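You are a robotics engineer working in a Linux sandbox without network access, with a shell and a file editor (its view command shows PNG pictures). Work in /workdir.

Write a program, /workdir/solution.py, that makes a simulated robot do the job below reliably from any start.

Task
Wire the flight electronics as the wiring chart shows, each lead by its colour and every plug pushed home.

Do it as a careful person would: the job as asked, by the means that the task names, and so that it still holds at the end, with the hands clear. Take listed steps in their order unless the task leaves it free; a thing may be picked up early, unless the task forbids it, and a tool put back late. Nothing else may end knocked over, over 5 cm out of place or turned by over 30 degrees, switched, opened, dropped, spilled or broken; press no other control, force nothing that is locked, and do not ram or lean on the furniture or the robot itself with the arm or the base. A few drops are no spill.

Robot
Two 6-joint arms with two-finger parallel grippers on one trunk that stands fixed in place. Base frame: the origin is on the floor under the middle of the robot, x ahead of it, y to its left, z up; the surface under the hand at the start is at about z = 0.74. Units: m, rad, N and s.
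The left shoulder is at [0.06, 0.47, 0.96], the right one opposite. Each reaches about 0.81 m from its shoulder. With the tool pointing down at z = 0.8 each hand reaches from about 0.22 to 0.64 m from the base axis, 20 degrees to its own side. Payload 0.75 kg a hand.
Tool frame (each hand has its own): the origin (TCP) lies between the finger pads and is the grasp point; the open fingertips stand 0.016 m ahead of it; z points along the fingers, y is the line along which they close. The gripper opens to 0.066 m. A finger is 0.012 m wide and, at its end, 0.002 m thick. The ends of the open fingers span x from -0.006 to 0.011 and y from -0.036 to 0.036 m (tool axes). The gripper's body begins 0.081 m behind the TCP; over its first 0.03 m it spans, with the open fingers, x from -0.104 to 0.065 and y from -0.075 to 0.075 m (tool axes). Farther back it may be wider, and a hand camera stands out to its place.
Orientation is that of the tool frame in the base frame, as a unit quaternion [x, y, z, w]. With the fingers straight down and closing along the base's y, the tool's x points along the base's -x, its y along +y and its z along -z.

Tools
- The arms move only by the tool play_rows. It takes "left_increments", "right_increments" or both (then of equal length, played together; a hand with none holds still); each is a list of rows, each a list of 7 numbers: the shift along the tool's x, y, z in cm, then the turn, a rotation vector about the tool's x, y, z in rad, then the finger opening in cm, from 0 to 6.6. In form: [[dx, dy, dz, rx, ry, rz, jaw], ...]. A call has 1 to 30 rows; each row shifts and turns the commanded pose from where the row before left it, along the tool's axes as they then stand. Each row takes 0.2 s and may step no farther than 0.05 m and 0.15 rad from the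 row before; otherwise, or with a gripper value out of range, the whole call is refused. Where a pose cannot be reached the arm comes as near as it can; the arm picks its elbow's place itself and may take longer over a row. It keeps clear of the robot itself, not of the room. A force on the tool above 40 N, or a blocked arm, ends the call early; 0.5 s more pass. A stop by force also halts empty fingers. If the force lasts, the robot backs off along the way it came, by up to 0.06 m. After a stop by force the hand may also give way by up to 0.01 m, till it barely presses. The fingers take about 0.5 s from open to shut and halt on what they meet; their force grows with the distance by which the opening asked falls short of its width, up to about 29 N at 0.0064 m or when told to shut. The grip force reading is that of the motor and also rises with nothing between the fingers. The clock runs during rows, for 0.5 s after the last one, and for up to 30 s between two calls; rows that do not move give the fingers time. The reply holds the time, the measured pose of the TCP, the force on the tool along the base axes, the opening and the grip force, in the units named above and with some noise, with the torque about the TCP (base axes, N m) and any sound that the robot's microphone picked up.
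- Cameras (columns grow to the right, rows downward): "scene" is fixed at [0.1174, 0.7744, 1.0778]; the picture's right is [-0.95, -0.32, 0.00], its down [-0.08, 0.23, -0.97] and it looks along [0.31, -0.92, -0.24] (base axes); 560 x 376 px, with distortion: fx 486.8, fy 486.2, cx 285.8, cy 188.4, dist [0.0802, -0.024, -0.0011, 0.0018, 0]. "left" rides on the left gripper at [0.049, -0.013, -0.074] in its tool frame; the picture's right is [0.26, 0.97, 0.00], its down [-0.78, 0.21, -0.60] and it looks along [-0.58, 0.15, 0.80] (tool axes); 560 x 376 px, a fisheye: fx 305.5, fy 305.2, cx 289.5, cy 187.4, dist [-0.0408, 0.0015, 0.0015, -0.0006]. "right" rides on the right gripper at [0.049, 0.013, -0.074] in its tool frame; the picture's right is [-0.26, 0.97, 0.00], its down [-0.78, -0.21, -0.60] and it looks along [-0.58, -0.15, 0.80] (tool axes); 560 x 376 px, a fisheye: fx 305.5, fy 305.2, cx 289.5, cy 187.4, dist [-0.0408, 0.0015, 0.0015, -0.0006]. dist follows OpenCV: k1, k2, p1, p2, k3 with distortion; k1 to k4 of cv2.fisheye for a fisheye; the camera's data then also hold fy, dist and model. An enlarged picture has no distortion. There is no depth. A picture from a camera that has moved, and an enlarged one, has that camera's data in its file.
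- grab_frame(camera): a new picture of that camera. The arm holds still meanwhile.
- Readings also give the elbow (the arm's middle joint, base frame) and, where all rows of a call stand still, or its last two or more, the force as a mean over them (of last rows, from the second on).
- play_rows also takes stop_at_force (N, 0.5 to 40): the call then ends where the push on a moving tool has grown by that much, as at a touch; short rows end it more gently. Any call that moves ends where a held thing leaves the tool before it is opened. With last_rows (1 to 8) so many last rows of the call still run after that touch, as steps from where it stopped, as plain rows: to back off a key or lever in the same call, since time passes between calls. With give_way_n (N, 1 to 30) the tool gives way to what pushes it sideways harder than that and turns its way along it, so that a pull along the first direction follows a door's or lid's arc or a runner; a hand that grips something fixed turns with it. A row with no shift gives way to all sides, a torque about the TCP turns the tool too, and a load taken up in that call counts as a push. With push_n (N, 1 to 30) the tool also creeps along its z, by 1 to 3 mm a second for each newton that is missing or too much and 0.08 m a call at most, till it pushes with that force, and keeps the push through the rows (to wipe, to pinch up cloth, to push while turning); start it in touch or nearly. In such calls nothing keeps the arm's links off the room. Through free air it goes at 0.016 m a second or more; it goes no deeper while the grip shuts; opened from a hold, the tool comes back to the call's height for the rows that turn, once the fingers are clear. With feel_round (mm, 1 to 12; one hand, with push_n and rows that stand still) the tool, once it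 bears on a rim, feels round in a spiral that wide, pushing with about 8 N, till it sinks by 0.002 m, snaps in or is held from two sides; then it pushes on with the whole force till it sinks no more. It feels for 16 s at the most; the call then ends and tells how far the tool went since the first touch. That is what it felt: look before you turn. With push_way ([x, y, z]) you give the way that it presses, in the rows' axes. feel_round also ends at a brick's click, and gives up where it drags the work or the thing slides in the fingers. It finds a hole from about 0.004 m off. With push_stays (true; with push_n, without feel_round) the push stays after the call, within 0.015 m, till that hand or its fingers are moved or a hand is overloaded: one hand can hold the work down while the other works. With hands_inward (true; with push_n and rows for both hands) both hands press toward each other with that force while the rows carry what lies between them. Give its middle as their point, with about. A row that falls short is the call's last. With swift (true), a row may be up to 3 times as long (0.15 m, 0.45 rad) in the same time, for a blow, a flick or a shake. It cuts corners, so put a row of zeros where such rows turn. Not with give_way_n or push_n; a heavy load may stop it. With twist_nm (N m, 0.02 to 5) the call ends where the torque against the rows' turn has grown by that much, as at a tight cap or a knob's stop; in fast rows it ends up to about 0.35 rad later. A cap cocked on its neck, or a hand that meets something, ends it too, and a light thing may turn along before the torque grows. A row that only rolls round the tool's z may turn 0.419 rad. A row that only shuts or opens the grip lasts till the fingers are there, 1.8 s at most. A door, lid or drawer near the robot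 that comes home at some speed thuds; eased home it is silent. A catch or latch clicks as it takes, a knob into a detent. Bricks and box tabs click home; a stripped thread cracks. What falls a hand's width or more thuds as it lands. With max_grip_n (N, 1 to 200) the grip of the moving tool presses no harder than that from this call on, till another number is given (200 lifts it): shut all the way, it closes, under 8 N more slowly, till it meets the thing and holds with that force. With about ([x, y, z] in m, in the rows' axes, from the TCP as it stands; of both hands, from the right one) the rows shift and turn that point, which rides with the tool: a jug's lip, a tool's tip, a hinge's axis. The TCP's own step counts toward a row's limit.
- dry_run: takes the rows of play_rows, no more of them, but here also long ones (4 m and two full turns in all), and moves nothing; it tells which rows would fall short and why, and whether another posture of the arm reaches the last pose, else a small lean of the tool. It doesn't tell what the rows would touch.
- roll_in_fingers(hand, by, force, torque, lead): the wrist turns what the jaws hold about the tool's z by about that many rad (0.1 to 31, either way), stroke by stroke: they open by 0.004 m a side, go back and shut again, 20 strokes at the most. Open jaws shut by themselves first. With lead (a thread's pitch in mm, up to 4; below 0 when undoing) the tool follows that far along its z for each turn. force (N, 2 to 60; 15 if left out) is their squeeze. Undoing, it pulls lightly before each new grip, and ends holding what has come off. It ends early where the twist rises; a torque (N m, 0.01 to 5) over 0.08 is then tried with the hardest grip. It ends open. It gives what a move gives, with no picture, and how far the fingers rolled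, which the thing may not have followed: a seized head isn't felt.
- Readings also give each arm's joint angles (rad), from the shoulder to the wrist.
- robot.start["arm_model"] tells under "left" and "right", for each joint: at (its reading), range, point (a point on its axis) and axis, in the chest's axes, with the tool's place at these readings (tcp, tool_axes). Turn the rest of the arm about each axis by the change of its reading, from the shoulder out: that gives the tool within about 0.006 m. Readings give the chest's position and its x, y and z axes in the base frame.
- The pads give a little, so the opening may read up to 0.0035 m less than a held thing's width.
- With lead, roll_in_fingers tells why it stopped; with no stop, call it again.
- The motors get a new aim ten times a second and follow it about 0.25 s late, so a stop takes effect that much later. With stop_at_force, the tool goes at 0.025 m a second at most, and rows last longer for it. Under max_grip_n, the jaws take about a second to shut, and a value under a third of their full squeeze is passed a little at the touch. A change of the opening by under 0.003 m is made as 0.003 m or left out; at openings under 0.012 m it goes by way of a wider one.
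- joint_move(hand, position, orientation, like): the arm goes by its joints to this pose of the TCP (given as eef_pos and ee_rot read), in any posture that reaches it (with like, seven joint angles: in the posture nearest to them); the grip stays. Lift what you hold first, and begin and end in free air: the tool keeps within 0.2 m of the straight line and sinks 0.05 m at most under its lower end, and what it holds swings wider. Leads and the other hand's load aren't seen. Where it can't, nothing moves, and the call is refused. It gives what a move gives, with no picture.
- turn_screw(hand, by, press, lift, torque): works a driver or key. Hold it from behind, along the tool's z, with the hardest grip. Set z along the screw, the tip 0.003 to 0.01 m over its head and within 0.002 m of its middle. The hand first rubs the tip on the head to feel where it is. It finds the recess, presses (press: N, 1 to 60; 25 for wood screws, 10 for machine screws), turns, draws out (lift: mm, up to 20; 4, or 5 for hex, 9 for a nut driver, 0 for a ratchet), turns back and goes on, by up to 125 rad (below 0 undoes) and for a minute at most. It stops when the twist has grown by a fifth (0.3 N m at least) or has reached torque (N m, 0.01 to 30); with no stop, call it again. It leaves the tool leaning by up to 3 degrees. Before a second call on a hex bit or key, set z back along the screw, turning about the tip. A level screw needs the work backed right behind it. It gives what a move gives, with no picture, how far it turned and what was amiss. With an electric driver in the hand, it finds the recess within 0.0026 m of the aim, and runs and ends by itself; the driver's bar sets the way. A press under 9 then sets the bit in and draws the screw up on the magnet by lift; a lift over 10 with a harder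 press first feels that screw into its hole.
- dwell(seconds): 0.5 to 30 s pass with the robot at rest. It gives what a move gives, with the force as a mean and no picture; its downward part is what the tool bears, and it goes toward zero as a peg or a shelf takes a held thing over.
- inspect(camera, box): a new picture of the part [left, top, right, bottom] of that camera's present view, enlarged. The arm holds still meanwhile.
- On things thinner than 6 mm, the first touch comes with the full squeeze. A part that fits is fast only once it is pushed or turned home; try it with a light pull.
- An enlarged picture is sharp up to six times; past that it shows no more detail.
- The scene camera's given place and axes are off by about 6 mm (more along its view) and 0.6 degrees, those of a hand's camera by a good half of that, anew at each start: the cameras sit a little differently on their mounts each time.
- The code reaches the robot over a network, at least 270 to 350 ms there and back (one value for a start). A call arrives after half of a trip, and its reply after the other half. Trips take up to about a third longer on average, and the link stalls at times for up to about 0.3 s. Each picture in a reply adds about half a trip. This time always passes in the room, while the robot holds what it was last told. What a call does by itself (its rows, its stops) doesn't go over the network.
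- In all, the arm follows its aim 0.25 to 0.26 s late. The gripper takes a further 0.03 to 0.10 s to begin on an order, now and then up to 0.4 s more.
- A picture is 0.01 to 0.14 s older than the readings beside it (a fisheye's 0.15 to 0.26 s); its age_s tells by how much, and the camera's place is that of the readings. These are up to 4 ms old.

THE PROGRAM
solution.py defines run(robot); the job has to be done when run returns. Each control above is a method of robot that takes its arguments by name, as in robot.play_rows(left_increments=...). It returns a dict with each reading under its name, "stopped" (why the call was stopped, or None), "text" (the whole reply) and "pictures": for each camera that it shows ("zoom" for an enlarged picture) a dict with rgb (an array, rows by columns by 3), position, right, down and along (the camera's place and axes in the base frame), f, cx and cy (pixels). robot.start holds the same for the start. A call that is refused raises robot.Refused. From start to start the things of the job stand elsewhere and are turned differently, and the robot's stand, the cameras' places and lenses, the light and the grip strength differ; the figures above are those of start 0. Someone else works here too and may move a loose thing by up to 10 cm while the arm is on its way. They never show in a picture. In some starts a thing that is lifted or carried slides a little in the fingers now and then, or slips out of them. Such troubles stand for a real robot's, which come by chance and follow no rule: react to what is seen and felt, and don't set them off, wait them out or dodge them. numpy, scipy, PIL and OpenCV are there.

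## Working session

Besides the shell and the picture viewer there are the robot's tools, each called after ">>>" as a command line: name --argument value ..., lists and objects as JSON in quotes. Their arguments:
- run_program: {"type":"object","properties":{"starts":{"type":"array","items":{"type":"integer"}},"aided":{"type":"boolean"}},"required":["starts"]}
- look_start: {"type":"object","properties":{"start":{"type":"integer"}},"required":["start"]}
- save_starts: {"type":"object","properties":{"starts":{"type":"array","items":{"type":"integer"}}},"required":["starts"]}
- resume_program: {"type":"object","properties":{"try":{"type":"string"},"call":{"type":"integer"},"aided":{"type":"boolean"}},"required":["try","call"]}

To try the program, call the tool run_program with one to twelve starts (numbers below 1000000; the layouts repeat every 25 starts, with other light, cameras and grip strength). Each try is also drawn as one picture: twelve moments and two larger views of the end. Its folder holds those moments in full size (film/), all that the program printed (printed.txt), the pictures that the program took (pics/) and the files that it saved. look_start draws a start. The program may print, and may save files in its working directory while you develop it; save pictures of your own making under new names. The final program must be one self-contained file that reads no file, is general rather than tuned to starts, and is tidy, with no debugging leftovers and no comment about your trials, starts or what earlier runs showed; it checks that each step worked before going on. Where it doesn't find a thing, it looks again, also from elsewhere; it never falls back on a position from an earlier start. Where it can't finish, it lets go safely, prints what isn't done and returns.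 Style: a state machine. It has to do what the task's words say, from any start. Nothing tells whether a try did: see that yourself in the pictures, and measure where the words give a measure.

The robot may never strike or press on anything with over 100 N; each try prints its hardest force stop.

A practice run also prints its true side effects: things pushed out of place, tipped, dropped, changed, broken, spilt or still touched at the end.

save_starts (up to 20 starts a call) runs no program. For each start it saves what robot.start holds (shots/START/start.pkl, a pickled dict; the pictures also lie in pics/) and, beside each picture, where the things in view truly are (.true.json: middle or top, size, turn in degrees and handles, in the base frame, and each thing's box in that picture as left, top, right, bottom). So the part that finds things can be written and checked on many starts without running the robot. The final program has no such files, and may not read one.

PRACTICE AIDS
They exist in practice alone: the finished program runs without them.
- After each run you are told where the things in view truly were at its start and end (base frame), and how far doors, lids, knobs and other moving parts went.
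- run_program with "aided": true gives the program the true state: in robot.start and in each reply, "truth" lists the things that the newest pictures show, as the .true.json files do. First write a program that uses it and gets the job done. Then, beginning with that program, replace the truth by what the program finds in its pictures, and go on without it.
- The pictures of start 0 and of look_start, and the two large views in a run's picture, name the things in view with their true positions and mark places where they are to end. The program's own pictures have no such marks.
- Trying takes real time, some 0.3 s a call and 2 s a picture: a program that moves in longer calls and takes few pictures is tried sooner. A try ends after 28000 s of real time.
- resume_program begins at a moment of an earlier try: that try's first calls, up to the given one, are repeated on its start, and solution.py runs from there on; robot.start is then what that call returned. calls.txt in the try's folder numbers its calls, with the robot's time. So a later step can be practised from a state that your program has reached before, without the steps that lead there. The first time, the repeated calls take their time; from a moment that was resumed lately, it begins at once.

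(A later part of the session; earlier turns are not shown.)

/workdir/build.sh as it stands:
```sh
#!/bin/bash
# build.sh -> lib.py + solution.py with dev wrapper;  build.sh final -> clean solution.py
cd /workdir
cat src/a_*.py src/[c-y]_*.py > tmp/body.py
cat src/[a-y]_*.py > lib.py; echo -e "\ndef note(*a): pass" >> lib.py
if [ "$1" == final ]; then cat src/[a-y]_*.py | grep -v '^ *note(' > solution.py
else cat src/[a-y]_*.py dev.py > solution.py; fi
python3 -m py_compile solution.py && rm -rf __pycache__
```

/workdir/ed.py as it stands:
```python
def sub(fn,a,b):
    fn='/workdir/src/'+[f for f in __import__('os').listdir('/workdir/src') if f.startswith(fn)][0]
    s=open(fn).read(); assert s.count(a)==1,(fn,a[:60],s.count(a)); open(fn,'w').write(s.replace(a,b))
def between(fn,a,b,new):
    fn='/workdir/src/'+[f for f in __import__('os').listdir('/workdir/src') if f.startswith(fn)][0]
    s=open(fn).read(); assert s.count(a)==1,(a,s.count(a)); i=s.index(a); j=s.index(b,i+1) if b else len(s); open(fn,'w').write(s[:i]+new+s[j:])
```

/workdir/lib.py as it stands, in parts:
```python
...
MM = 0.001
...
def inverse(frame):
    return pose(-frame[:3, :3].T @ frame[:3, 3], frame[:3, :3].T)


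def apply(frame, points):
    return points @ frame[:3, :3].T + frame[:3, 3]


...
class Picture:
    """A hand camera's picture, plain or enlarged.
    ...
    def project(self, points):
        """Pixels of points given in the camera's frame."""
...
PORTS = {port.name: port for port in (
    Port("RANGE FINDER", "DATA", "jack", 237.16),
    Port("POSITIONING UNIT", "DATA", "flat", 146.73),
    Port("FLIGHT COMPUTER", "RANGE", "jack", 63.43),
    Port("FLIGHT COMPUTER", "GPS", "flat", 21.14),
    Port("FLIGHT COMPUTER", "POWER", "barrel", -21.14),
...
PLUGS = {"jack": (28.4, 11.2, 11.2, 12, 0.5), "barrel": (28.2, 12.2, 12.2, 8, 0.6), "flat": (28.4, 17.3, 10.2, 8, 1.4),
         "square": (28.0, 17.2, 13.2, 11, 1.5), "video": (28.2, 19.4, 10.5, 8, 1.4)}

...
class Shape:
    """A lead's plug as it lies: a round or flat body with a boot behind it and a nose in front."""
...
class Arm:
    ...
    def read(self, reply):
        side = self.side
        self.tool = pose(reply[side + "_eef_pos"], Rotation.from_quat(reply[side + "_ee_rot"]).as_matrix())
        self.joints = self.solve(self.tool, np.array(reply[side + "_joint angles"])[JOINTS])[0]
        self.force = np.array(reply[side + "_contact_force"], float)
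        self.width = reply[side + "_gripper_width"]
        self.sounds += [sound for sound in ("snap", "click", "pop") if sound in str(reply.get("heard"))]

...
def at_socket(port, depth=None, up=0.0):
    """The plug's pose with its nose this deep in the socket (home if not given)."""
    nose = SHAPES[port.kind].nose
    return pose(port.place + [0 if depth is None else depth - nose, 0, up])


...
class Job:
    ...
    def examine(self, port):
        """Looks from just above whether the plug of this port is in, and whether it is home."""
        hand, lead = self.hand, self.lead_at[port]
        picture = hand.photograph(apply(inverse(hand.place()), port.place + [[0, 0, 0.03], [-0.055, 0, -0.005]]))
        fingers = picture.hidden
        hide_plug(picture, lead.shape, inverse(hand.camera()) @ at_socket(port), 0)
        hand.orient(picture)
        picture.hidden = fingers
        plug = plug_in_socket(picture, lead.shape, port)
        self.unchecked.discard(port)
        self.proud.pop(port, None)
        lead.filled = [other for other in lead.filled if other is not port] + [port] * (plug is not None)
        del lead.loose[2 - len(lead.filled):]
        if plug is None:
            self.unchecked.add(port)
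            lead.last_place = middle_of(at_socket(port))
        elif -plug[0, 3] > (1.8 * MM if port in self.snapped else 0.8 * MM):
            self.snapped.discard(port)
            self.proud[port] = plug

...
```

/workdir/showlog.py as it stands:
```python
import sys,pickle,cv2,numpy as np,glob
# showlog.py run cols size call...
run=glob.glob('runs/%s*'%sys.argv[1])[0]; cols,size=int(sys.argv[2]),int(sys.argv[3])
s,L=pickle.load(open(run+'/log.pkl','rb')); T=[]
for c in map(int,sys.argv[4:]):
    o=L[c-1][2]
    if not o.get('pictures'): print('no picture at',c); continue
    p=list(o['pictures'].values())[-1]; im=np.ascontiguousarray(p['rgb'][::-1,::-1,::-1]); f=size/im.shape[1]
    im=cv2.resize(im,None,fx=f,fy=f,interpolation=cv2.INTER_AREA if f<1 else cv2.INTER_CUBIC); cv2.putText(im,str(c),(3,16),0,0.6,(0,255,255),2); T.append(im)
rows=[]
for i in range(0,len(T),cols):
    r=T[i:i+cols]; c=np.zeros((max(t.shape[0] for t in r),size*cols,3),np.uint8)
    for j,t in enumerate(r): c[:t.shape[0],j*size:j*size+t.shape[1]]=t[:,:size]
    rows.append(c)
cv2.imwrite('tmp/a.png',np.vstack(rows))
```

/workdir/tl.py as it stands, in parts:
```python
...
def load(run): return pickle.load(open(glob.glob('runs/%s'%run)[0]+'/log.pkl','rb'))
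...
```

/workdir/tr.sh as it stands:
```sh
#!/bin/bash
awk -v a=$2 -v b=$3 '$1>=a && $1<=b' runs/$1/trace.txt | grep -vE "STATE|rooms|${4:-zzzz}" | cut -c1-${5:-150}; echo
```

```bash
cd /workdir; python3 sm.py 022
```

```text
##### runs/022_start4

16 green FC RANGE: |G19 l25/18 s19.9 w9.7 p P19:8.6 <snap> P21:12.6 gap(-0.2,9.6)
46 yellow FC LINK: |G49 r20/18 s16.9 w15.9 p P21:6.9 <snap> P23:10.2 gap(0.9,9.6) sea2
81 red FC POWER: |G83 r30/18 s19.4 w10.7 p P15:4.5 <snap> P17:8.0 gap(0.1,9.6)
108 red PM 5 V: |G110 r15/18 s19.4 w10.7 p P19:5.1 <snap> P21:8.5 gap(-1.0,7.2)
137 orange PM 12 V: |G139 r15/18 s19.4 w10.4 p P21:7.3 <snap> P23:9.2 gap(-0.0,9.9)
167 white SC VIDEO: |G169 r15/18 s15.8 w17.9 p P13:5.0 <snap> P15:7.9 gap(0.3,9.8)
193 white VR VIDEO: |G195 r15/18 s15.8 w17.9 p P19:6.4 <snap> P21:8.5 gap(-0.4,9.4) sea1
224 orange VR POWER: |G226 r15/18 s19.4 w10.7 p P17:5.2 <snap> P19:8.4 gap(0.1,9.6)
252 yellow VR LINK: |G254 r25/18 s16.9 w15.9 p P17:7.0 <snap> P19:10.4 gap(1.0,9.8)
280 blue FC GPS: |G283 l40/18 s16.9 w15.9 p P19:3.6 <snap> P21:6.9 gap(0.5,9.9)
311 blue PU DATA: |G313 l15/18 s16.9 w15.9 p P19:6.1 <snap> P21:7.8 gap(-0.5,9.1)
342 green RF DATA: |G344 l15/18 s5.4 w9.5 p P17:7.7 <snap> P19:11.4 gap(-0.7,9.7) rev6 gap(FCL 1.4,9.8) rev4 gap(VRL 1.4,9.9) rev2 finish
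##### runs/022_start6
 sea1
19 yellow FC LINK: |G22 r20/18 s16.9 w16.0 p P21:9.5 <F40,snap> gap(0.5,9.9) sea1
52 red FC POWER: |G54 r25/18 s19.4 w10.6 p P15:3.8 <snap> P17:8.8 gap(-0.5,9.8) sea1
81 orange VR POWER (aside): |G83 r15/18 s19.4R w10.6
92 white SC VIDEO: |G94 r15/18 s15.8 w17.9 put_back
105 red PM 5 V: |G107 r15/18 s19.4 w10.6 p P17:5.2 <snap> P19:9.0 gap(-1.1,9.3)
133 orange PM 12 V: |G135 r15/18 s19.4 w10.6 p P25:14.7 <F40> gap(4.1,9.7)
165 orange PM 12 V (retake): gap(4.5,9.8) w10.9 P19:5.4 <snap> P21:8.8 gap(-0.6,9.6)
184 white VR VIDEO: |G186 r15/18 s15.8 w17.9 p P17:4.5 <snap> P19:7.9 gap(-0.4,9.2)
212 orange VR POWER: |G214 r15/18 s19.4 w10.6 p P19:7.3 <snap> P21:9.0 gap(-0.2,9.5)
241 white SC VIDEO: |G243 r15/18 s15.8 w17.9 p P19:6.7 <snap> P21:8.6 gap(-0.5,9.4)
270 yellow VR LINK: |G272 r20/18 s16.9 w16.0 p P15:6.9 <snap> P17:10.1 gap(0.9,9.7)
299 green FC RANGE: |G302 l25/18 s19.9 w9.6 p P15:9.8 <snap> P17:13.8 gap(0.0,9.9)
329 blue PU DATA: |G331 l15/18 s16.9 w16.0 p P13:3.3 <snap> P15:7.2 gap(-0.0,9.6)
355 green RF DATA: |G357 l15/18 s19.9 w9.6 p P17:8.1 <snap> P19:11.6 gap(-0.4,9.9)
383 blue FC GPS: |G385 l35/18 s16.9 w16.0 p P13:3.8 <snap> P15:7.7 gap(0.2,9.9) rev12 finish
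##### runs/022_start7

16 green FC RANGE: |G19 l25/18 s19.9 w9.6 p P19:8.7 <snap> P21:11.6 gap(-0.4,9.7)
48 green RF DATA (aside): |G50 l15/18 s19.9R w9.6
60 blue FC GPS: |G62 l35/18 s16.9 w15.8 p- p- p P19:6.3 <snap> P21:8.4 gap(-0.2,9.6)
103 yellow VR LINK (aside): |G106 r15/18 s16.9R w15.8
115 blue PU DATA: |G118 l15/21 s1.3 w15.8 p P17:3.8 <snap> P19:6.8 gap(0.0,9.7)
144 green RF DATA: |G146 l15/18 s19.9 w9.6 p P13:8.1 <snap> P15:11.2 gap(-0.5,9.5)
170 orange PM 12 V (aside): |G173 r15/18 s19.4R w10.8
182 orange PM 12 V: |G184 r15/18 s19.4 w10.6 p P19:7.0 <snap> P21:8.6 gap(-0.7,9.7)
211 white VR VIDEO: |G213 r15/9 s-1.7R w17.8
222 white VR VIDEO: |G224 r15/15 s-0.2 w17.8 p P13:4.6 <snap> P15:8.2 gap(-0.4,9.6)
250 orange VR POWER: |G252 r15/18 s19.4 w10.8 p P17:4.3 <snap> P19:7.0 gap(1.0,9.5)
278 white SC VIDEO: |G280 r15/21 s2.8 w17.8 p P17:4.4 <snap> P19:7.8 gap(-0.2,9.7)
306 yellow VR LINK: |G308 r15/18 s16.9 w15.8 p P23:6.9 <snap> P25:10.7 gap(1.2,9.8)
337 red PM 5 V: |G339 r15/18 s19.4 w10.6 p P13:4.7 <snap> P15:8.7 gap(-0.4,8.3)
363 red FC POWER: |G365 r25/18 s6.9 w10.6 p P13:4.2 <snap> P15:8.5 gap(0.8,10.0)
391 yellow FC LINK: |G393 r20/18 s16.9 w15.8 p P21:6.5 <snap> P23:10.8 gap(1.1,9.7) rev1 gap(FCL 1.2,9.6) rev9 gap(VRL 1.2,9.8) rev2 finish
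##### runs/022_start8

16 green FC RANGE: |G19 l25/18 s19.9 w9.7 p P19:7.9 gap(6.0,10.0)
45 green FC RANGE (retake): gap(5.8,9.7) w9.5 P17:9.8 <snap> P19:13.6 gap(-0.3,9.7)
63 yellow FC LINK: |G66 r20/18 s16.9 w16.0 p P15:6.9 <snap> P17:10.1 gap(0.6,9.7)
93 red FC POWER: |G95 r30/18 s19.4 |G97 r30/21 s-0.6 |G99 r15/34 s20.5R w10.3
108 red FC POWER: |G110 r30/18 s19.4 w10.7 p P13:4.8 <snap> P15:8.1 gap(0.3,9.6)
134 red PM 5 V: |G136 r15/18 s19.4 w10.5 p P17:5.3 <snap> P19:9.4 gap(-0.3,7.9)
165 white SC VIDEO (aside): |G167 r15/18 s15.8R w17.8
176 orange PM 12 V: |G178 r15/18 s19.4 w10.7 p P21:5.2 <snap> P23:9.0 gap(-0.4,9.7)
206 white SC VIDEO: |G208 r15/18 s6.8 w17.8 p P19:4.8 <snap> P21:8.6 gap(-0.4,9.6)
235 orange VR POWER: |G237 r15/18 s19.4 w10.5 p P19:4.8 <snap> P21:8.3 gap(-0.1,9.6)
264 white VR VIDEO: |G266 r15/18 s15.8 w18.1 p P19:4.2 <snap> P21:7.4 gap(0.3,9.6)
293 yellow VR LINK: |G295 r20/18 s16.9 w16.0 p P17:6.8 <snap> P19:10.3 gap(1.4,9.8)
323 blue FC GPS: |G326 l35/18 s16.9 w16.0 p- p P19:5.1 <snap> P21:9.1 gap(-0.2,9.8)
360 green RF DATA: |G362 l15/12 s3.4R w9.9
371 green RF DATA: |G373 l15/18 s14.9 w9.9 p P17:8.6 <snap> P19:11.1 gap(0.6,9.6)
399 blue PU DATA: |G401 l15/18 s16.9 w16.0 p P17:4.5 <snap> P19:7.9 gap(0.5,9.8) rev9 gap(VRL 0.9,9.8) rev3 finish
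```

```bash
cd /workdir && ./tr.sh 022_start6 94 105 "lying|order" 170; ./tr.sh 022_start6 398 440 "lying|order|fix|push" 150 | head -24; python3 showlog.py 022_start6 3 420 98 102 409 411 413 415
```

```text
94 fix r 28.0 [-3.7 -4.6 -2.2 -1.8 2.0 -5.5] 3.50 0.87
94 found [-68.5 -320.5 6.3 0.2 0.3 22.2]  0.94
94 grasp right pitch 15 station 18 opening 33.4 aside 0.0 spare 15.8 
96 fix r 18.0 [-3.5 -4.1 -2.1 -1.8 2.1 -5.2] 0.00 0.00
96 hover [-67.0 -322.5 7.3 0.5 -3.1 21.1]  0.96
98 close [-67.2 -323.3 7.1 0.6 -3.3 21.0] 0.97
99 descended [-0.8 1.9 0.0 0.4 -0.0 0.5]
100 gripped [0.2 1.3 0.1 0.3 -0.0 0.4] width 17.9
101 carried width 17.9
102 fix r 19.4 [-5.2 -4.4 -2.5 -1.4 2.4 -5.8] 1.00 1.00
102 held [-16.0 -0.1 18.1 0.0 180.0 0.1] 0.84 tip [-48.5 1.2 1.0 -0.2 -10.8 1.0]
102 spot [-95.0 -430.9] 0.02
105 ===== red POWER MODULE 5 V 

398 near [-4.2 -0.4 0.6 0.1 0.6 0.4]
399 poke [-0.1 -0.3 0.0 0.1 0.6 0.4] [-11.9 17.4 4.0]
401 held [-11.6 -0.0 27.3 1.4 -140.5 -1.1] 0.86 tip [0.9 0.4 -0.3 0.2 0.1 0.5]
401 firm 3.5
406   TEXT t=675  heard: snap
411 gap FLIGHT COMPUTER GPS [0.2 9.9] [-0.2 0.6 -0.4 -1.2 2.2 -6.2]
413 gap FLIGHT COMPUTER GPS [0.3 9.4] [-0.3 0.6 -0.4 -0.9 2.1 -6.1]
415 gap FLIGHT COMPUTER RANGE [-0.0 9.9] [0.0 -0.0 0.0 -0.4 1.4 -0.4]
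417 gap POSITIONING UNIT DATA [-0.5 9.5] [0.5 0.7 -0.3 1.5 -1.3 0.6]
419 gap RANGE FINDER DATA [-0.4 9.6] [0.4 0.1 0.1 0.3 -0.4 0.1]
422 gap FLIGHT COMPUTER POWER [-0.5 9.6] [0.5 0.0 0.0 0.2 1.2 0.3]
424 gap FLIGHT COMPUTER LINK [0.5 9.8] [-0.5 -0.3 0.4 0.5 0.4 -0.0]
426 gap POWER MODULE 5 V [-0.9 9.1] [0.9 -0.1 -0.5 0.3 1.1 0.4]
428 gap POWER MODULE 12 V [-0.4 9.6] [0.4 -0.0 -0.3 0.3 0.1 1.3]
430 gap VIDEO RADIO POWER [-0.0 9.7] [0.0 0.1 0.3 -0.1 2.0 -0.3]
432 gap VIDEO RADIO LINK [0.8 9.8] [-0.8 -0.2 0.4 0.4 -0.3 0.1]
434 gap VIDEO RADIO VIDEO [-0.4 9.7] [0.4 -0.2 0.1 0.2 -1.7 -0.2]
436 gap SURVEY CAMERA VIDEO [-0.6 9.6] [0.6 -0.2 0.1 0.2 0.1 -0.3]

no picture at 409
```

View /workdir/tmp/a.png

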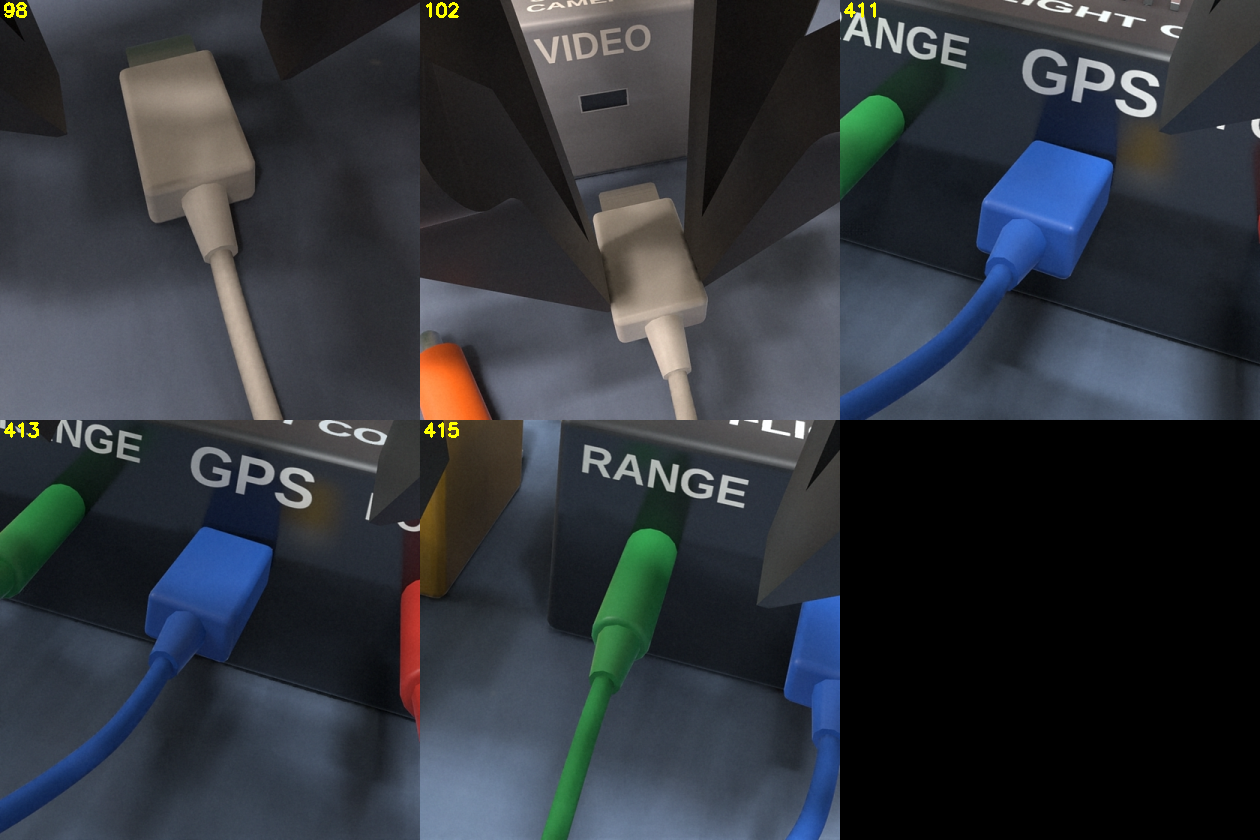

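```bash
cd /workdir && cat > t_gap.py <<'E'
# collect the pictures in which seated plugs were examined: t_gap.py RUN -> tmp/gap_RUN.pkl
import sys,pickle,glob,numpy as np
run=sys.argv[1]
d=glob.glob('runs/%s*'%run)[0]; s,L=pickle.load(open(d+'/log.pkl','rb'))
G={'__name__':'sol'}; exec(compile(open(d+'/solution.py').read(),'solution.py','exec'),G)
class Stop(Exception): pass
class R:
    Refused=KeyError; start=s; i=0
    def __getattr__(r,name):
        def f(**k):
            if r.i>=len(L): raise Stop()
            assert L[r.i][0]==name,(r.i,name); r.i+=1; return L[r.i-1][2]
        return f
r=R(); job=G['Job'](r); old=G['plug_in_socket']; out=[]
def spy(picture,shape,port):
    plug=old(picture,shape,port)
    out.append((r.i,list(L[r.i-1][2]['pictures'].values())[-1],picture.camera,picture.mat,picture.hidden,getattr(shape,'colour',shape),port.name,plug)); return plug
G['plug_in_socket']=spy
try: job.run()
except Stop: pass
pickle.dump(out,open('tmp/gap_%s.pkl'%run,'wb'))
E
(python3 t_gap.py 022_start4 & python3 t_gap.py 022_start7; wait); cat > tmp/t3.py <<'E'
import sys; sys.path.insert(0,'.')
from lib import *; import pickle
T=[]
for run in('022_start4','022_start7'):
  for i,pic,cam,mat,hid,col,name,plug in pickle.load(open('tmp/gap_%s.pkl'%run,'rb')):
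    if col=='yellow' and i>360 and len(T)<3:
        p=Picture(pic); sh=Shape(col); im=cv2.resize(p.rgb[...,::-1].astype(np.uint8),None,fx=2,fy=2,interpolation=cv2.INTER_CUBIC)
        for f,c in((plug,(0,0,255)),(at_socket(PORTS[name]),(0,255,0))):
          for part in(sh.body,sh.boot):
            px=2*p.project(apply(inverse(cam)@f,part))+0.5; cv2.polylines(im,[cv2.convexHull((px*16).astype(np.int32))],True,c,1,cv2.LINE_AA,4)
        m=(2*p.project(apply(inverse(cam)@plug,np.array([[-0.015,0,0.005]])))[0]).astype(int); print(run,i,plug[0,3])
        T.append(im[max(0,m[1]-260):,max(0,m[0]-200):][:520,:400][::-1,::-1])
cv2.imwrite('tmp/a.png',np.hstack(T))
E
python3 tmp/t3.py
```

```text
022_start4 383 -0.0013770482523114897
022_start4 391 -0.00135743566061626
022_start7 421 -0.0011264267769703058
```

View /workdir/tmp/a.png

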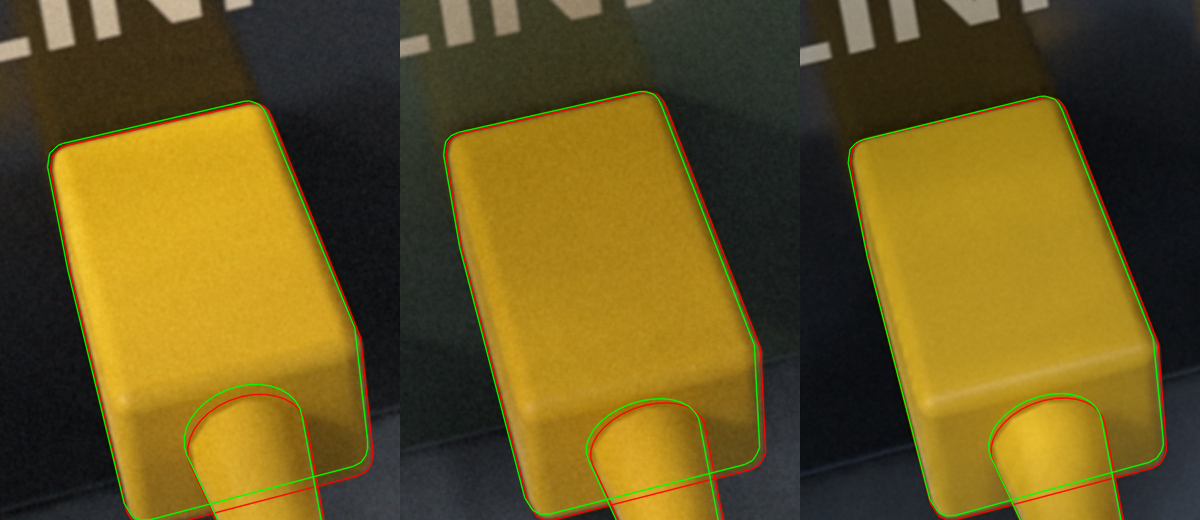

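```bash
cd /workdir && python3 - <<'E'
from ed import *
sub('d','"square": (28.0, 17.2, 13.2, 11, 1.5)','"square": (28.5, 17.3, 13.2, 11, 1.5)')
sub('j','(1.8 * MM if port in self.snapped else 0.8 * MM)','(2 * MM if port in self.snapped else 0.9 * MM)')
E
./build.sh
```

```text
(no output)
```

>>> run_program --starts '[9,10,11,12,13,14,15,16]'

```text
start 9: the program ran to its end; ended at 805 s after 486 calls; force stops 5, the hardest at 40 N; side effects: none; picture: runs/023_start9/film.png
truly, at the start (base frame, m): green lead middle [0.367, 0.124, 0.742]; green plug middle [0.492, 0.113, 0.745], turned -105.0 degrees; green plug middle [0.475, 0.06, 0.745], turned -108.0 degrees; blue lead middle [0.322, 0.179, 0.744]; blue plug middle [0.428, 0.242, 0.745], turned -71.0 degrees; blue plug middle [0.445, 0.188, 0.745], turned -74.0 degrees; red lead middle [0.31, -0.116, 0.742]; red plug middle [0.43, -0.145, 0.746], turned -116.0 degrees; red plug middle [0.405, -0.195, 0.746], turned -116.0 degrees; yellow lead middle [0.317, -0.019, 0.742]; yellow plug middle [0.442, -0.002, 0.746], turned -95.0 degrees; yellow plug middle [0.437, -0.058, 0.746], turned -95.0 degrees; orange lead middle [0.338, -0.453, 0.742]; orange plug middle [0.44, -0.383, 0.746], turned -69.0 degrees; orange plug middle [0.46, -0.435, 0.746], turned -69.0 degrees; white lead middle [0.389, -0.342, 0.742]
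truly, at the end (base frame, m): green lead middle [0.431, 0.132, 0.755]; green plug middle [0.548, 0.22, 0.772], turned -90.0 degrees; green plug middle [0.547, 0.048, 0.772], turned -90.0 degrees; blue lead middle [0.428, 0.063, 0.756]; blue plug middle [0.545, 0.13, 0.772], turned -90.0 degrees; blue plug middle [0.545, 0.006, 0.772], turned -90.0 degrees; red lead middle [0.428, -0.097, 0.756]; red plug middle [0.545, -0.036, 0.773], turned -89.0 degrees; red plug middle [0.545, -0.153, 0.773], turned -90.0 degrees; yellow lead middle [0.453, -0.195, 0.767]; yellow plug middle [0.547, -0.315, 0.773], turned -90.0 degrees; yellow plug middle [0.547, -0.078, 0.772], turned -90.0 degrees; orange lead middle [0.427, -0.243, 0.756]; orange plug middle [0.546, -0.197, 0.772], turned -90.0 degrees; orange plug middle [0.545, -0.272, 0.773], turned -90.0 degrees; white lead middle [0.443, -0.356, 0.758]

start 10: the program ran to its end; ended at 974 s after 550 calls; force stops 3, the hardest at 50 N; side effects: none; picture: runs/023_start10/film.png
truly, at the start (base frame, m): green lead middle [0.276, 0.086, 0.743]; green plug middle [0.399, 0.057, 0.745], turned -117.0 degrees; green plug middle [0.373, 0.007, 0.745], turned -117.0 degrees; blue lead middle [0.284, 0.143, 0.743]; blue plug middle [0.385, 0.211, 0.745], turned -72.0 degrees; blue plug middle [0.407, 0.159, 0.745], turned -67.0 degrees; red lead middle [0.271, -0.193, 0.742]; red plug middle [0.366, -0.114, 0.746], turned -63.0 degrees; red plug middle [0.391, -0.163, 0.746], turned -63.0 degrees; yellow lead middle [0.343, -0.049, 0.742]; yellow plug middle [0.466, -0.026, 0.746], turned -92.0 degrees; yellow plug middle [0.464, -0.082, 0.746], turned -92.0 degrees; orange lead middle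 [0.265, -0.371, 0.744]; orange plug middle [0.386, -0.41, 0.746], turned -122.0 degrees; orange plug middle [0.351, -0.457, 0.746], turned -119.0 degrees; white lead middle [0.328, -0.387, 0.743]
truly, at the end (base frame, m): green lead middle [0.382, 0.125, 0.755]; green plug middle [0.498, 0.22, 0.772], turned -90.0 degrees; green plug middle [0.498, 0.048, 0.772], turned -90.0 degrees; blue lead middle [0.368, 0.063, 0.758]; blue plug middle [0.495, 0.13, 0.772], turned -90.0 degrees; blue plug middle [0.32, 0.036, 0.751], turned 167.0 degrees; red lead middle [0.385, -0.125, 0.755]; red plug middle [0.496, -0.036, 0.772], turned -90.0 degrees; red plug middle [0.496, -0.154, 0.772], turned -89.0 degrees; yellow lead middle [0.393, -0.181, 0.76]; yellow plug middle [0.497, -0.078, 0.772], turned -90.0 degrees; yellow plug middle [0.497, -0.315, 0.772], turned -91.0 degrees; orange lead middle [0.387, -0.258, 0.765]; white lead middle [0.403, -0.345, 0.759]; white plug middle [0.495, -0.358, 0.772], turned -90.0 degrees; white plug middle [0.495, -0.445, 0.772], turned -91.0 degrees
Not done: the blue lead is not home in FLIGHT COMPUTER GPS.

start 11: the program ran to its end; ended at 1060 s after 611 calls; force stops 1, the hardest at 40 N; side effects: none; picture: runs/023_start11/film.png
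truly, at the start (base frame, m): green lead middle [0.381, 0.078, 0.742]; green plug middle [0.512, 0.074, 0.745], turned -100.0 degrees; green plug middle [0.488, 0.027, 0.745], turned -107.0 degrees; blue lead middle [0.391, 0.287, 0.742]; blue plug middle [0.511, 0.258, 0.745], turned -117.0 degrees; blue plug middle [0.486, 0.208, 0.745], turned -117.0 degrees; red lead middle [0.306, -0.173, 0.742]; red plug middle [0.429, -0.158, 0.746], turned -96.0 degrees; red plug middle [0.423, -0.214, 0.746], turned -96.0 degrees; yellow lead middle [0.378, -0.009, 0.742]; yellow plug middle [0.499, -0.029, 0.746], turned -106.0 degrees; yellow plug middle [0.483, -0.082, 0.746], turned -115.0 degrees; orange lead middle [0.324, -0.423, 0.742]; orange plug middle [0.445, -0.397, 0.746], turned -91.0 degrees; orange plug middle [0.444, -0.453, 0.746], turned -91.0 degrees; white lead middle [0.286, -0.301, 0.742]
truly, at the end (base frame, m): green lead middle [0.433, 0.121, 0.756]; green plug middle [0.548, 0.22, 0.772], turned -90.0 degrees; green plug middle [0.548, 0.048, 0.772], turned -90.0 degrees; blue lead middle [0.431, 0.092, 0.755]; blue plug middle [0.545, 0.13, 0.772], turned -90.0 degrees; blue plug middle [0.544, 0.006, 0.772], turned -90.0 degrees; red lead middle [0.428, -0.102, 0.754]; red plug middle [0.545, -0.037, 0.773], turned -88.0 degrees; red plug middle [0.546, -0.153, 0.772], turned -89.0 degrees; yellow lead middle [0.444, -0.174, 0.757]; yellow plug middle [0.547, -0.078, 0.772], turned -90.0 degrees; orange lead middle [0.465, -0.295, 0.764]; orange plug middle [0.545, -0.197, 0.773], turned -87.0 degrees; white lead middle [0.466, -0.358, 0.766]; white plug middle [0.545, -0.444, 0.772], turned -93.0 degrees; white plug middle [0.544,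 -0.357, 0.771], turned -93.0 degrees

start 12: the program ran to its end; ended at 738 s after 472 calls; force stops 0; side effects: none; picture: runs/023_start12/film.png
truly, at the start (base frame, m): green lead middle [0.318, 0.007, 0.744]; green plug middle [0.407, 0.086, 0.745], turned -62.0 degrees; green plug middle [0.447, 0.04, 0.746], turned -67.0 degrees; blue lead middle [0.359, 0.189, 0.742]; blue plug middle [0.48, 0.214, 0.745], turned -91.0 degrees; blue plug middle [0.478, 0.158, 0.745], turned -91.0 degrees; red lead middle [0.311, -0.21, 0.742]; red plug middle [0.423, -0.158, 0.746], turned -78.0 degrees; red plug middle [0.434, -0.212, 0.746], turned -78.0 degrees; yellow lead middle [0.343, -0.022, 0.743]; yellow plug middle [0.468, -0.041, 0.746], turned -111.0 degrees; yellow plug middle [0.445, -0.092, 0.746], turned -112.0 degrees; orange lead middle [0.388, -0.422, 0.742]; orange plug middle [0.511, -0.435, 0.746], turned -109.0 degrees; orange plug middle [0.493, -0.488, 0.746], turned -109.0 degrees; white lead middle [0.315, -0.312, 0.742]
truly, at the end (base frame, m): green lead middle [0.464, 0.081, 0.758]; green plug middle [0.548, 0.22, 0.772], turned -90.0 degrees; green plug middle [0.548, 0.047, 0.772], turned -89.0 degrees; blue lead middle [0.428, 0.07, 0.755]; blue plug middle [0.545, 0.13, 0.772], turned -90.0 degrees; blue plug middle [0.545, 0.006, 0.773], turned -90.0 degrees; red lead middle [0.428, -0.093, 0.756]; red plug middle [0.546, -0.036, 0.772], turned -89.0 degrees; red plug middle [0.545, -0.153, 0.772], turned -89.0 degrees; yellow lead middle [0.479, -0.146, 0.763]; yellow plug middle [0.547, -0.078, 0.772], turned -91.0 degrees; orange lead middle [0.427, -0.225, 0.756]; orange plug middle [0.545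, -0.272, 0.772], turned -90.0 degrees; white lead middle [0.427, -0.393, 0.756]; white plug middle [0.545, -0.358, 0.772], turned -90.0 degrees; white plug middle [0.545, -0.445, 0.773], turned -90.0 degrees

start 13: the program ran to its end; ended at 715 s after 434 calls; force stops 0; side effects: none; picture: runs/023_start13/film.png
truly, at the start (base frame, m): green lead middle [0.388, 0.122, 0.742]; green plug middle [0.513, 0.116, 0.745], turned -106.0 degrees; green plug middle [0.499, 0.062, 0.745], turned -106.0 degrees; blue lead middle [0.359, 0.237, 0.742]; blue plug middle [0.481, 0.256, 0.745], turned -94.0 degrees; blue plug middle [0.476, 0.2, 0.745], turned -94.0 degrees; red lead middle [0.365, -0.164, 0.742]; red plug middle [0.487, -0.146, 0.746], turned -95.0 degrees; red plug middle [0.482, -0.201, 0.746], turned -95.0 degrees; yellow lead middle [0.34, -0.024, 0.742]; yellow plug middle [0.463, -0.05, 0.746], turned -115.0 degrees; yellow plug middle [0.439, -0.101, 0.746], turned -115.0 degrees; orange lead middle [0.348, -0.393, 0.742]; orange plug middle [0.466, -0.429, 0.746], turned -120.0 degrees; orange plug middle [0.438, -0.477, 0.746], turned -120.0 degrees; white lead middle [0.271, -0.236, 0.742]
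truly, at the end (base frame, m): green lead middle [0.432, 0.131, 0.755]; green plug middle [0.548, 0.22, 0.772], turned -90.0 degrees; green plug middle [0.548, 0.048, 0.772], turned -90.0 degrees; blue lead middle [0.428, 0.063, 0.756]; blue plug middle [0.546, 0.13, 0.772], turned -90.0 degrees; blue plug middle [0.545, 0.006, 0.772], turned -90.0 degrees; red lead middle [0.431, -0.111, 0.756]; red plug middle [0.544, -0.036, 0.773], turned -89.0 degrees; red plug middle [0.545, -0.153, 0.773], turned -90.0 degrees; yellow lead middle [0.443, -0.179, 0.758]; yellow plug middle [0.546, -0.078, 0.772], turned -91.0 degrees; yellow plug middle [0.547, -0.315, 0.772], turned -91.0 degrees; orange lead middle [0.451, -0.279, 0.759]; orange plug middle [0.545, -0.272, 0.773], turned -90.0 degrees; white lead middle [0.451, -0.36, 0.758]; white plug middle [0.545, -0.445, 0.772], turned -90.0 degrees

start 14: the program ran to its end; ended at 757 s after 470 calls; force stops 1, the hardest at 40 N; side effects: none; picture: runs/023_start14/film.png
truly, at the start (base frame, m): green lead middle [0.378, 0.104, 0.742]; green plug middle [0.503, 0.119, 0.745], turned -96.0 degrees; green plug middle [0.497, 0.064, 0.745], turned -96.0 degrees; blue lead middle [0.364, 0.254, 0.742]; blue plug middle [0.486, 0.239, 0.745], turned -110.0 degrees; blue plug middle [0.467, 0.186, 0.745], turned -110.0 degrees; red lead middle [0.367, -0.196, 0.742]; red plug middle [0.482, -0.15, 0.746], turned -81.0 degrees; red plug middle [0.49, -0.205, 0.746], turned -81.0 degrees; yellow lead middle [0.391, -0.034, 0.742]; yellow plug middle [0.513, -0.008, 0.746], turned -91.0 degrees; yellow plug middle [0.512, -0.064, 0.746], turned -91.0 degrees; orange lead middle [0.266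, -0.324, 0.741]; orange plug middle [0.384, -0.358, 0.746], turned -119.0 degrees; orange plug middle [0.357, -0.406, 0.746], turned -119.0 degrees; white lead middle [0.384, -0.372, 0.746]
truly, at the end (base frame, m): green lead middle [0.432, 0.131, 0.755]; green plug middle [0.548, 0.22, 0.772], turned -90.0 degrees; green plug middle [0.548, 0.048, 0.772], turned -90.0 degrees; blue lead middle [0.428, 0.063, 0.756]; blue plug middle [0.545, 0.13, 0.772], turned -91.0 degrees; blue plug middle [0.545, 0.006, 0.772], turned -90.0 degrees; red lead middle [0.432, -0.113, 0.754]; red plug middle [0.546, -0.036, 0.771], turned -90.0 degrees; yellow lead middle [0.443, -0.179, 0.756]; yellow plug middle [0.547, -0.078, 0.772], turned -90.0 degrees; yellow plug middle [0.547, -0.314, 0.772], turned -92.0 degrees; orange lead middle [0.44, -0.272, 0.759]; white lead middle [0.429, -0.39, 0.756]; white plug middle [0.545, -0.358, 0.772], turned -90.0 degrees; white plug middle [0.545, -0.445, 0.772], turned -91.0 degrees; steel probe middle [0.608, 0.574, 0.786], turned -90.0 degrees

start 15: the program ran to its end; ended at 747 s after 470 calls; force stops 1, the hardest at 40 N; side effects: none; picture: runs/023_start15/film.png
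truly, at the start (base frame, m): green lead middle [0.383, 0.022, 0.742]; green plug middle [0.509, 0.017, 0.745], turned -105.0 degrees; green plug middle [0.494, -0.037, 0.745], turned -105.0 degrees; blue lead middle [0.344, 0.147, 0.742]; blue plug middle [0.465, 0.171, 0.745], turned -92.0 degrees; blue plug middle [0.463, 0.115, 0.745], turned -92.0 degrees; red lead middle [0.371, -0.289, 0.742]; red plug middle [0.453, -0.197, 0.746], turned -55.0 degrees; red plug middle [0.486, -0.242, 0.746], turned -55.0 degrees; yellow lead middle [0.337, -0.084, 0.742]; yellow plug middle [0.462, -0.09, 0.746], turned -106.0 degrees; yellow plug middle [0.447, -0.144, 0.746], turned -106.0 degrees; orange lead middle [0.399, -0.536, 0.742]; orange plug middle [0.515, -0.493, 0.746], turned -83.0 degrees; orange plug middle [0.522, -0.548, 0.746], turned -83.0 degrees; white lead middle [0.349, -0.406, 0.742]
truly, at the end (base frame, m): green lead middle [0.431, 0.082, 0.756]; green plug middle [0.548, 0.17, 0.772], turned -90.0 degrees; green plug middle [0.548, -0.002, 0.772], turned -90.0 degrees; blue lead middle [0.429, 0.031, 0.755]; blue plug middle [0.545, 0.08, 0.772], turned -90.0 degrees; blue plug middle [0.545, -0.044, 0.772], turned -90.0 degrees; red lead middle [0.435, -0.175, 0.756]; red plug middle [0.546, -0.087, 0.773], turned -88.0 degrees; red plug middle [0.546, -0.203, 0.772], turned -90.0 degrees; yellow lead middle [0.443, -0.231, 0.759]; yellow plug middle [0.547, -0.128, 0.772], turned -90.0 degrees; yellow plug middle [0.547, -0.365, 0.772], turned -91.0 degrees; orange lead middle [0.434, -0.301, 0.766]; orange plug middle [0.545, -0.247, 0.773], turned 88.0 degrees; orange plug middle [0.545, -0.322, 0.773], turned -90.0 degrees; white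 lead middle [0.427, -0.443, 0.757]

start 16: the program ran to its end; ended at 1639 s after 849 calls; force stops 0; side effects: none; picture: runs/023_start16/film.png
truly, at the start (base frame, m): green lead middle [0.387, 0.131, 0.742]; green plug middle [0.509, 0.098, 0.745], turned -118.0 degrees; green plug middle [0.483, 0.049, 0.745], turned -118.0 degrees; blue lead middle [0.387, 0.231, 0.742]; blue plug middle [0.506, 0.262, 0.745], turned -88.0 degrees; blue plug middle [0.508, 0.206, 0.745], turned -88.0 degrees; red lead middle [0.304, -0.191, 0.743]; red plug middle [0.404, -0.107, 0.746], turned -61.0 degrees; red plug middle [0.425, -0.181, 0.746], turned -71.0 degrees; yellow lead middle [0.37, -0.106, 0.742]; yellow plug middle [0.494, -0.076, 0.746], turned -85.0 degrees; yellow plug middle [0.49, -0.133, 0.746], turned -84.0 degrees; orange lead middle [0.343, -0.468, 0.742]; orange plug middle [0.439, -0.39, 0.746], turned -64.0 degrees; orange plug middle [0.464, -0.44, 0.746], turned -64.0 degrees; white lead middle [0.32, -0.373, 0.742]
truly, at the end (base frame, m): green lead middle [0.365, 0.062, 0.742]; green plug middle [0.502, 0.098, 0.746], turned -81.0 degrees; green plug middle [0.467, 0.053, 0.746], turned -70.0 degrees; blue lead middle [0.365, 0.182, 0.742]; blue plug middle [0.505, 0.256, 0.745], turned -58.0 degrees; blue plug middle [0.45, 0.128, 0.745], turned -81.0 degrees; red lead middle [0.441, -0.137, 0.757]; red plug middle [0.546, -0.036, 0.772], turned -89.0 degrees; red plug middle [0.545, -0.153, 0.773], turned -89.0 degrees; yellow lead middle [0.446, -0.183, 0.761]; yellow plug middle [0.547, -0.315, 0.772], turned -90.0 degrees; yellow plug middle [0.547, -0.078, 0.772], turned -90.0 degrees; orange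 lead middle [0.435, -0.243, 0.756]; orange plug middle [0.545, -0.272, 0.772], turned -90.0 degrees; orange plug middle [0.546, -0.197, 0.773], turned -90.0 degrees; white lead middle [0.427, -0.407, 0.755]
Not done: the green lead is not home in RANGE FINDER DATA.
Not done: the green lead is not home in FLIGHT COMPUTER RANGE.
Not done: the blue lead is not home in POSITIONING UNIT DATA.
Not done: the blue lead is not home in FLIGHT COMPUTER GPS.
```

```bash
cd /workdir && ls && ls runs 2>/dev/null | tail -15; cat sm.py; wc -l src/*.py
```

```text
bake.py
bias.py
bird.py
boot.pkl
boot.py
build.sh
calib.pkl
calib.py
dev.py
ed.py
ex1.py
ex2.py
ex3.py
ex4.py
ex5.py
ex6.py
exlib.py
fake.py
geo.py
glyphs.py
gs.py
jl.py
kin.py
lib.py
loc67.pkl
mg.py
mkjob.py
mkwords.py
mont.py
mont2.py
pics
pk.py
plot.py
pr.sh
ps.py
rough.py
runs
shots
showlog.py
sm.py
solution.py
src
src_019
src_020
start0
stiff.py
stiff2.py
sysid.py
t_aim.py
t_col.py
t_cord.py
t_fing.py
t_fix.py
t_gap.py
t_hover.py
t_loc.py
t_plan.py
t_reach.py
t_room.py
t_row.py
t_spot.py
t_tip.py
t_tone.py
t_white.py
tl.py
tmp
tr.sh
viz.py
words.pkl
020_start3
020_start5
021_start2
022_start4
022_start6
022_start7
022_start8
023_start10
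023_start11
023_start12
023_start13
023_start14
023_start15
023_start16
023_start9
# sm.py RUN  : compact summary of a trace
import sys,re,glob
for d in sorted(glob.glob('runs/%s*'%sys.argv[1])):
    print('#####',d); out=''
    for l in open(d+'/trace.txt'):
        w=l.split()
        if len(w)<2: continue
        n,k=w[0],w[1]; v=re.findall(r'\[([^\]]*)\]',l)
        def tri(i,m=3): return ','.join(v[i].split()[:m])
        if k=='=====': out+='\n%s %s:'%(n,' '.join(w[2:]).replace('FLIGHT COMPUTER','FC').replace('VIDEO RADIO','VR').replace('POWER MODULE','PM').replace('POSITIONING UNIT','PU').replace('RANGE FINDER','RF').replace('SURVEY CAMERA','SC'))
        elif k=='found' and float(w[-1])<0.35: out+=' nf'
        elif k=='hover' and float(w[-1])<0.45: out+=' nh'
        elif k=='close' and float(w[-1])<0.45: out+=' nc'
        elif k=='grasp': out+=' |G%s %s%s/%s s%s%s'%(n,w[2][0],w[4],w[6],w[12],'R' if 'relay' in l else '')
        elif k=='gripped': out+=' w'+w[-1]
        elif k=='STATE' and w[2] in('put_back','finish','recover'): out+=' '+w[2]
        elif k=='STATE' and w[2] in('review','search'):
            m=re.search(r' %s(\d+)$'%w[2][:3],out)
            out=(out[:m.start()]+' %s%d'%(w[2][:3],int(m.group(1))+1)) if m else out+' %s1'%w[2][:3]
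        elif k=='MISHAP': out+=' MISHAP('+l.strip()[-70:]+')'
        elif k=='poke': out+=' p'
        elif k=='missed': out+='-'
        elif k=='push' and int(w[2])>5: out=re.sub(r' P[\d:.-]+$','',out)+' P'+w[2]+':'+tri(0,1)
        elif k=='TEXT': out+=' <'+','.join([a for a,b in (('blk','blocked'),('F40','passed its limit'),('snap','snap'),('pop','pop'),('click','click'),('thud','thud'),('left','left the'),('reach','out of reach')) if b in l] or [' '.join(w[3:])[:60]])+'>'
        elif k=='gap':
            g,m=map(float,v[0].split()[:2])
            if not re.search(r'rev\d+$',out) or g>0.8 or m<6: out+=' gap(%s%.1f,%.1f)'%('' if not re.search(r'rev\d+$',out) else ''.join(x[0] for x in l.split('[')[0].split()[2:])+' ',g,m)
    print(out)
   172 src/a_geom.py
    67 src/b_words.py
   194 src/c_bench.py
   260 src/d_plug.py
   128 src/e_arm.py
   167 src/f_hand.py
   153 src/g_plan.py
   197 src/h_order.py
   610 src/j_job.py
  1948 total
```

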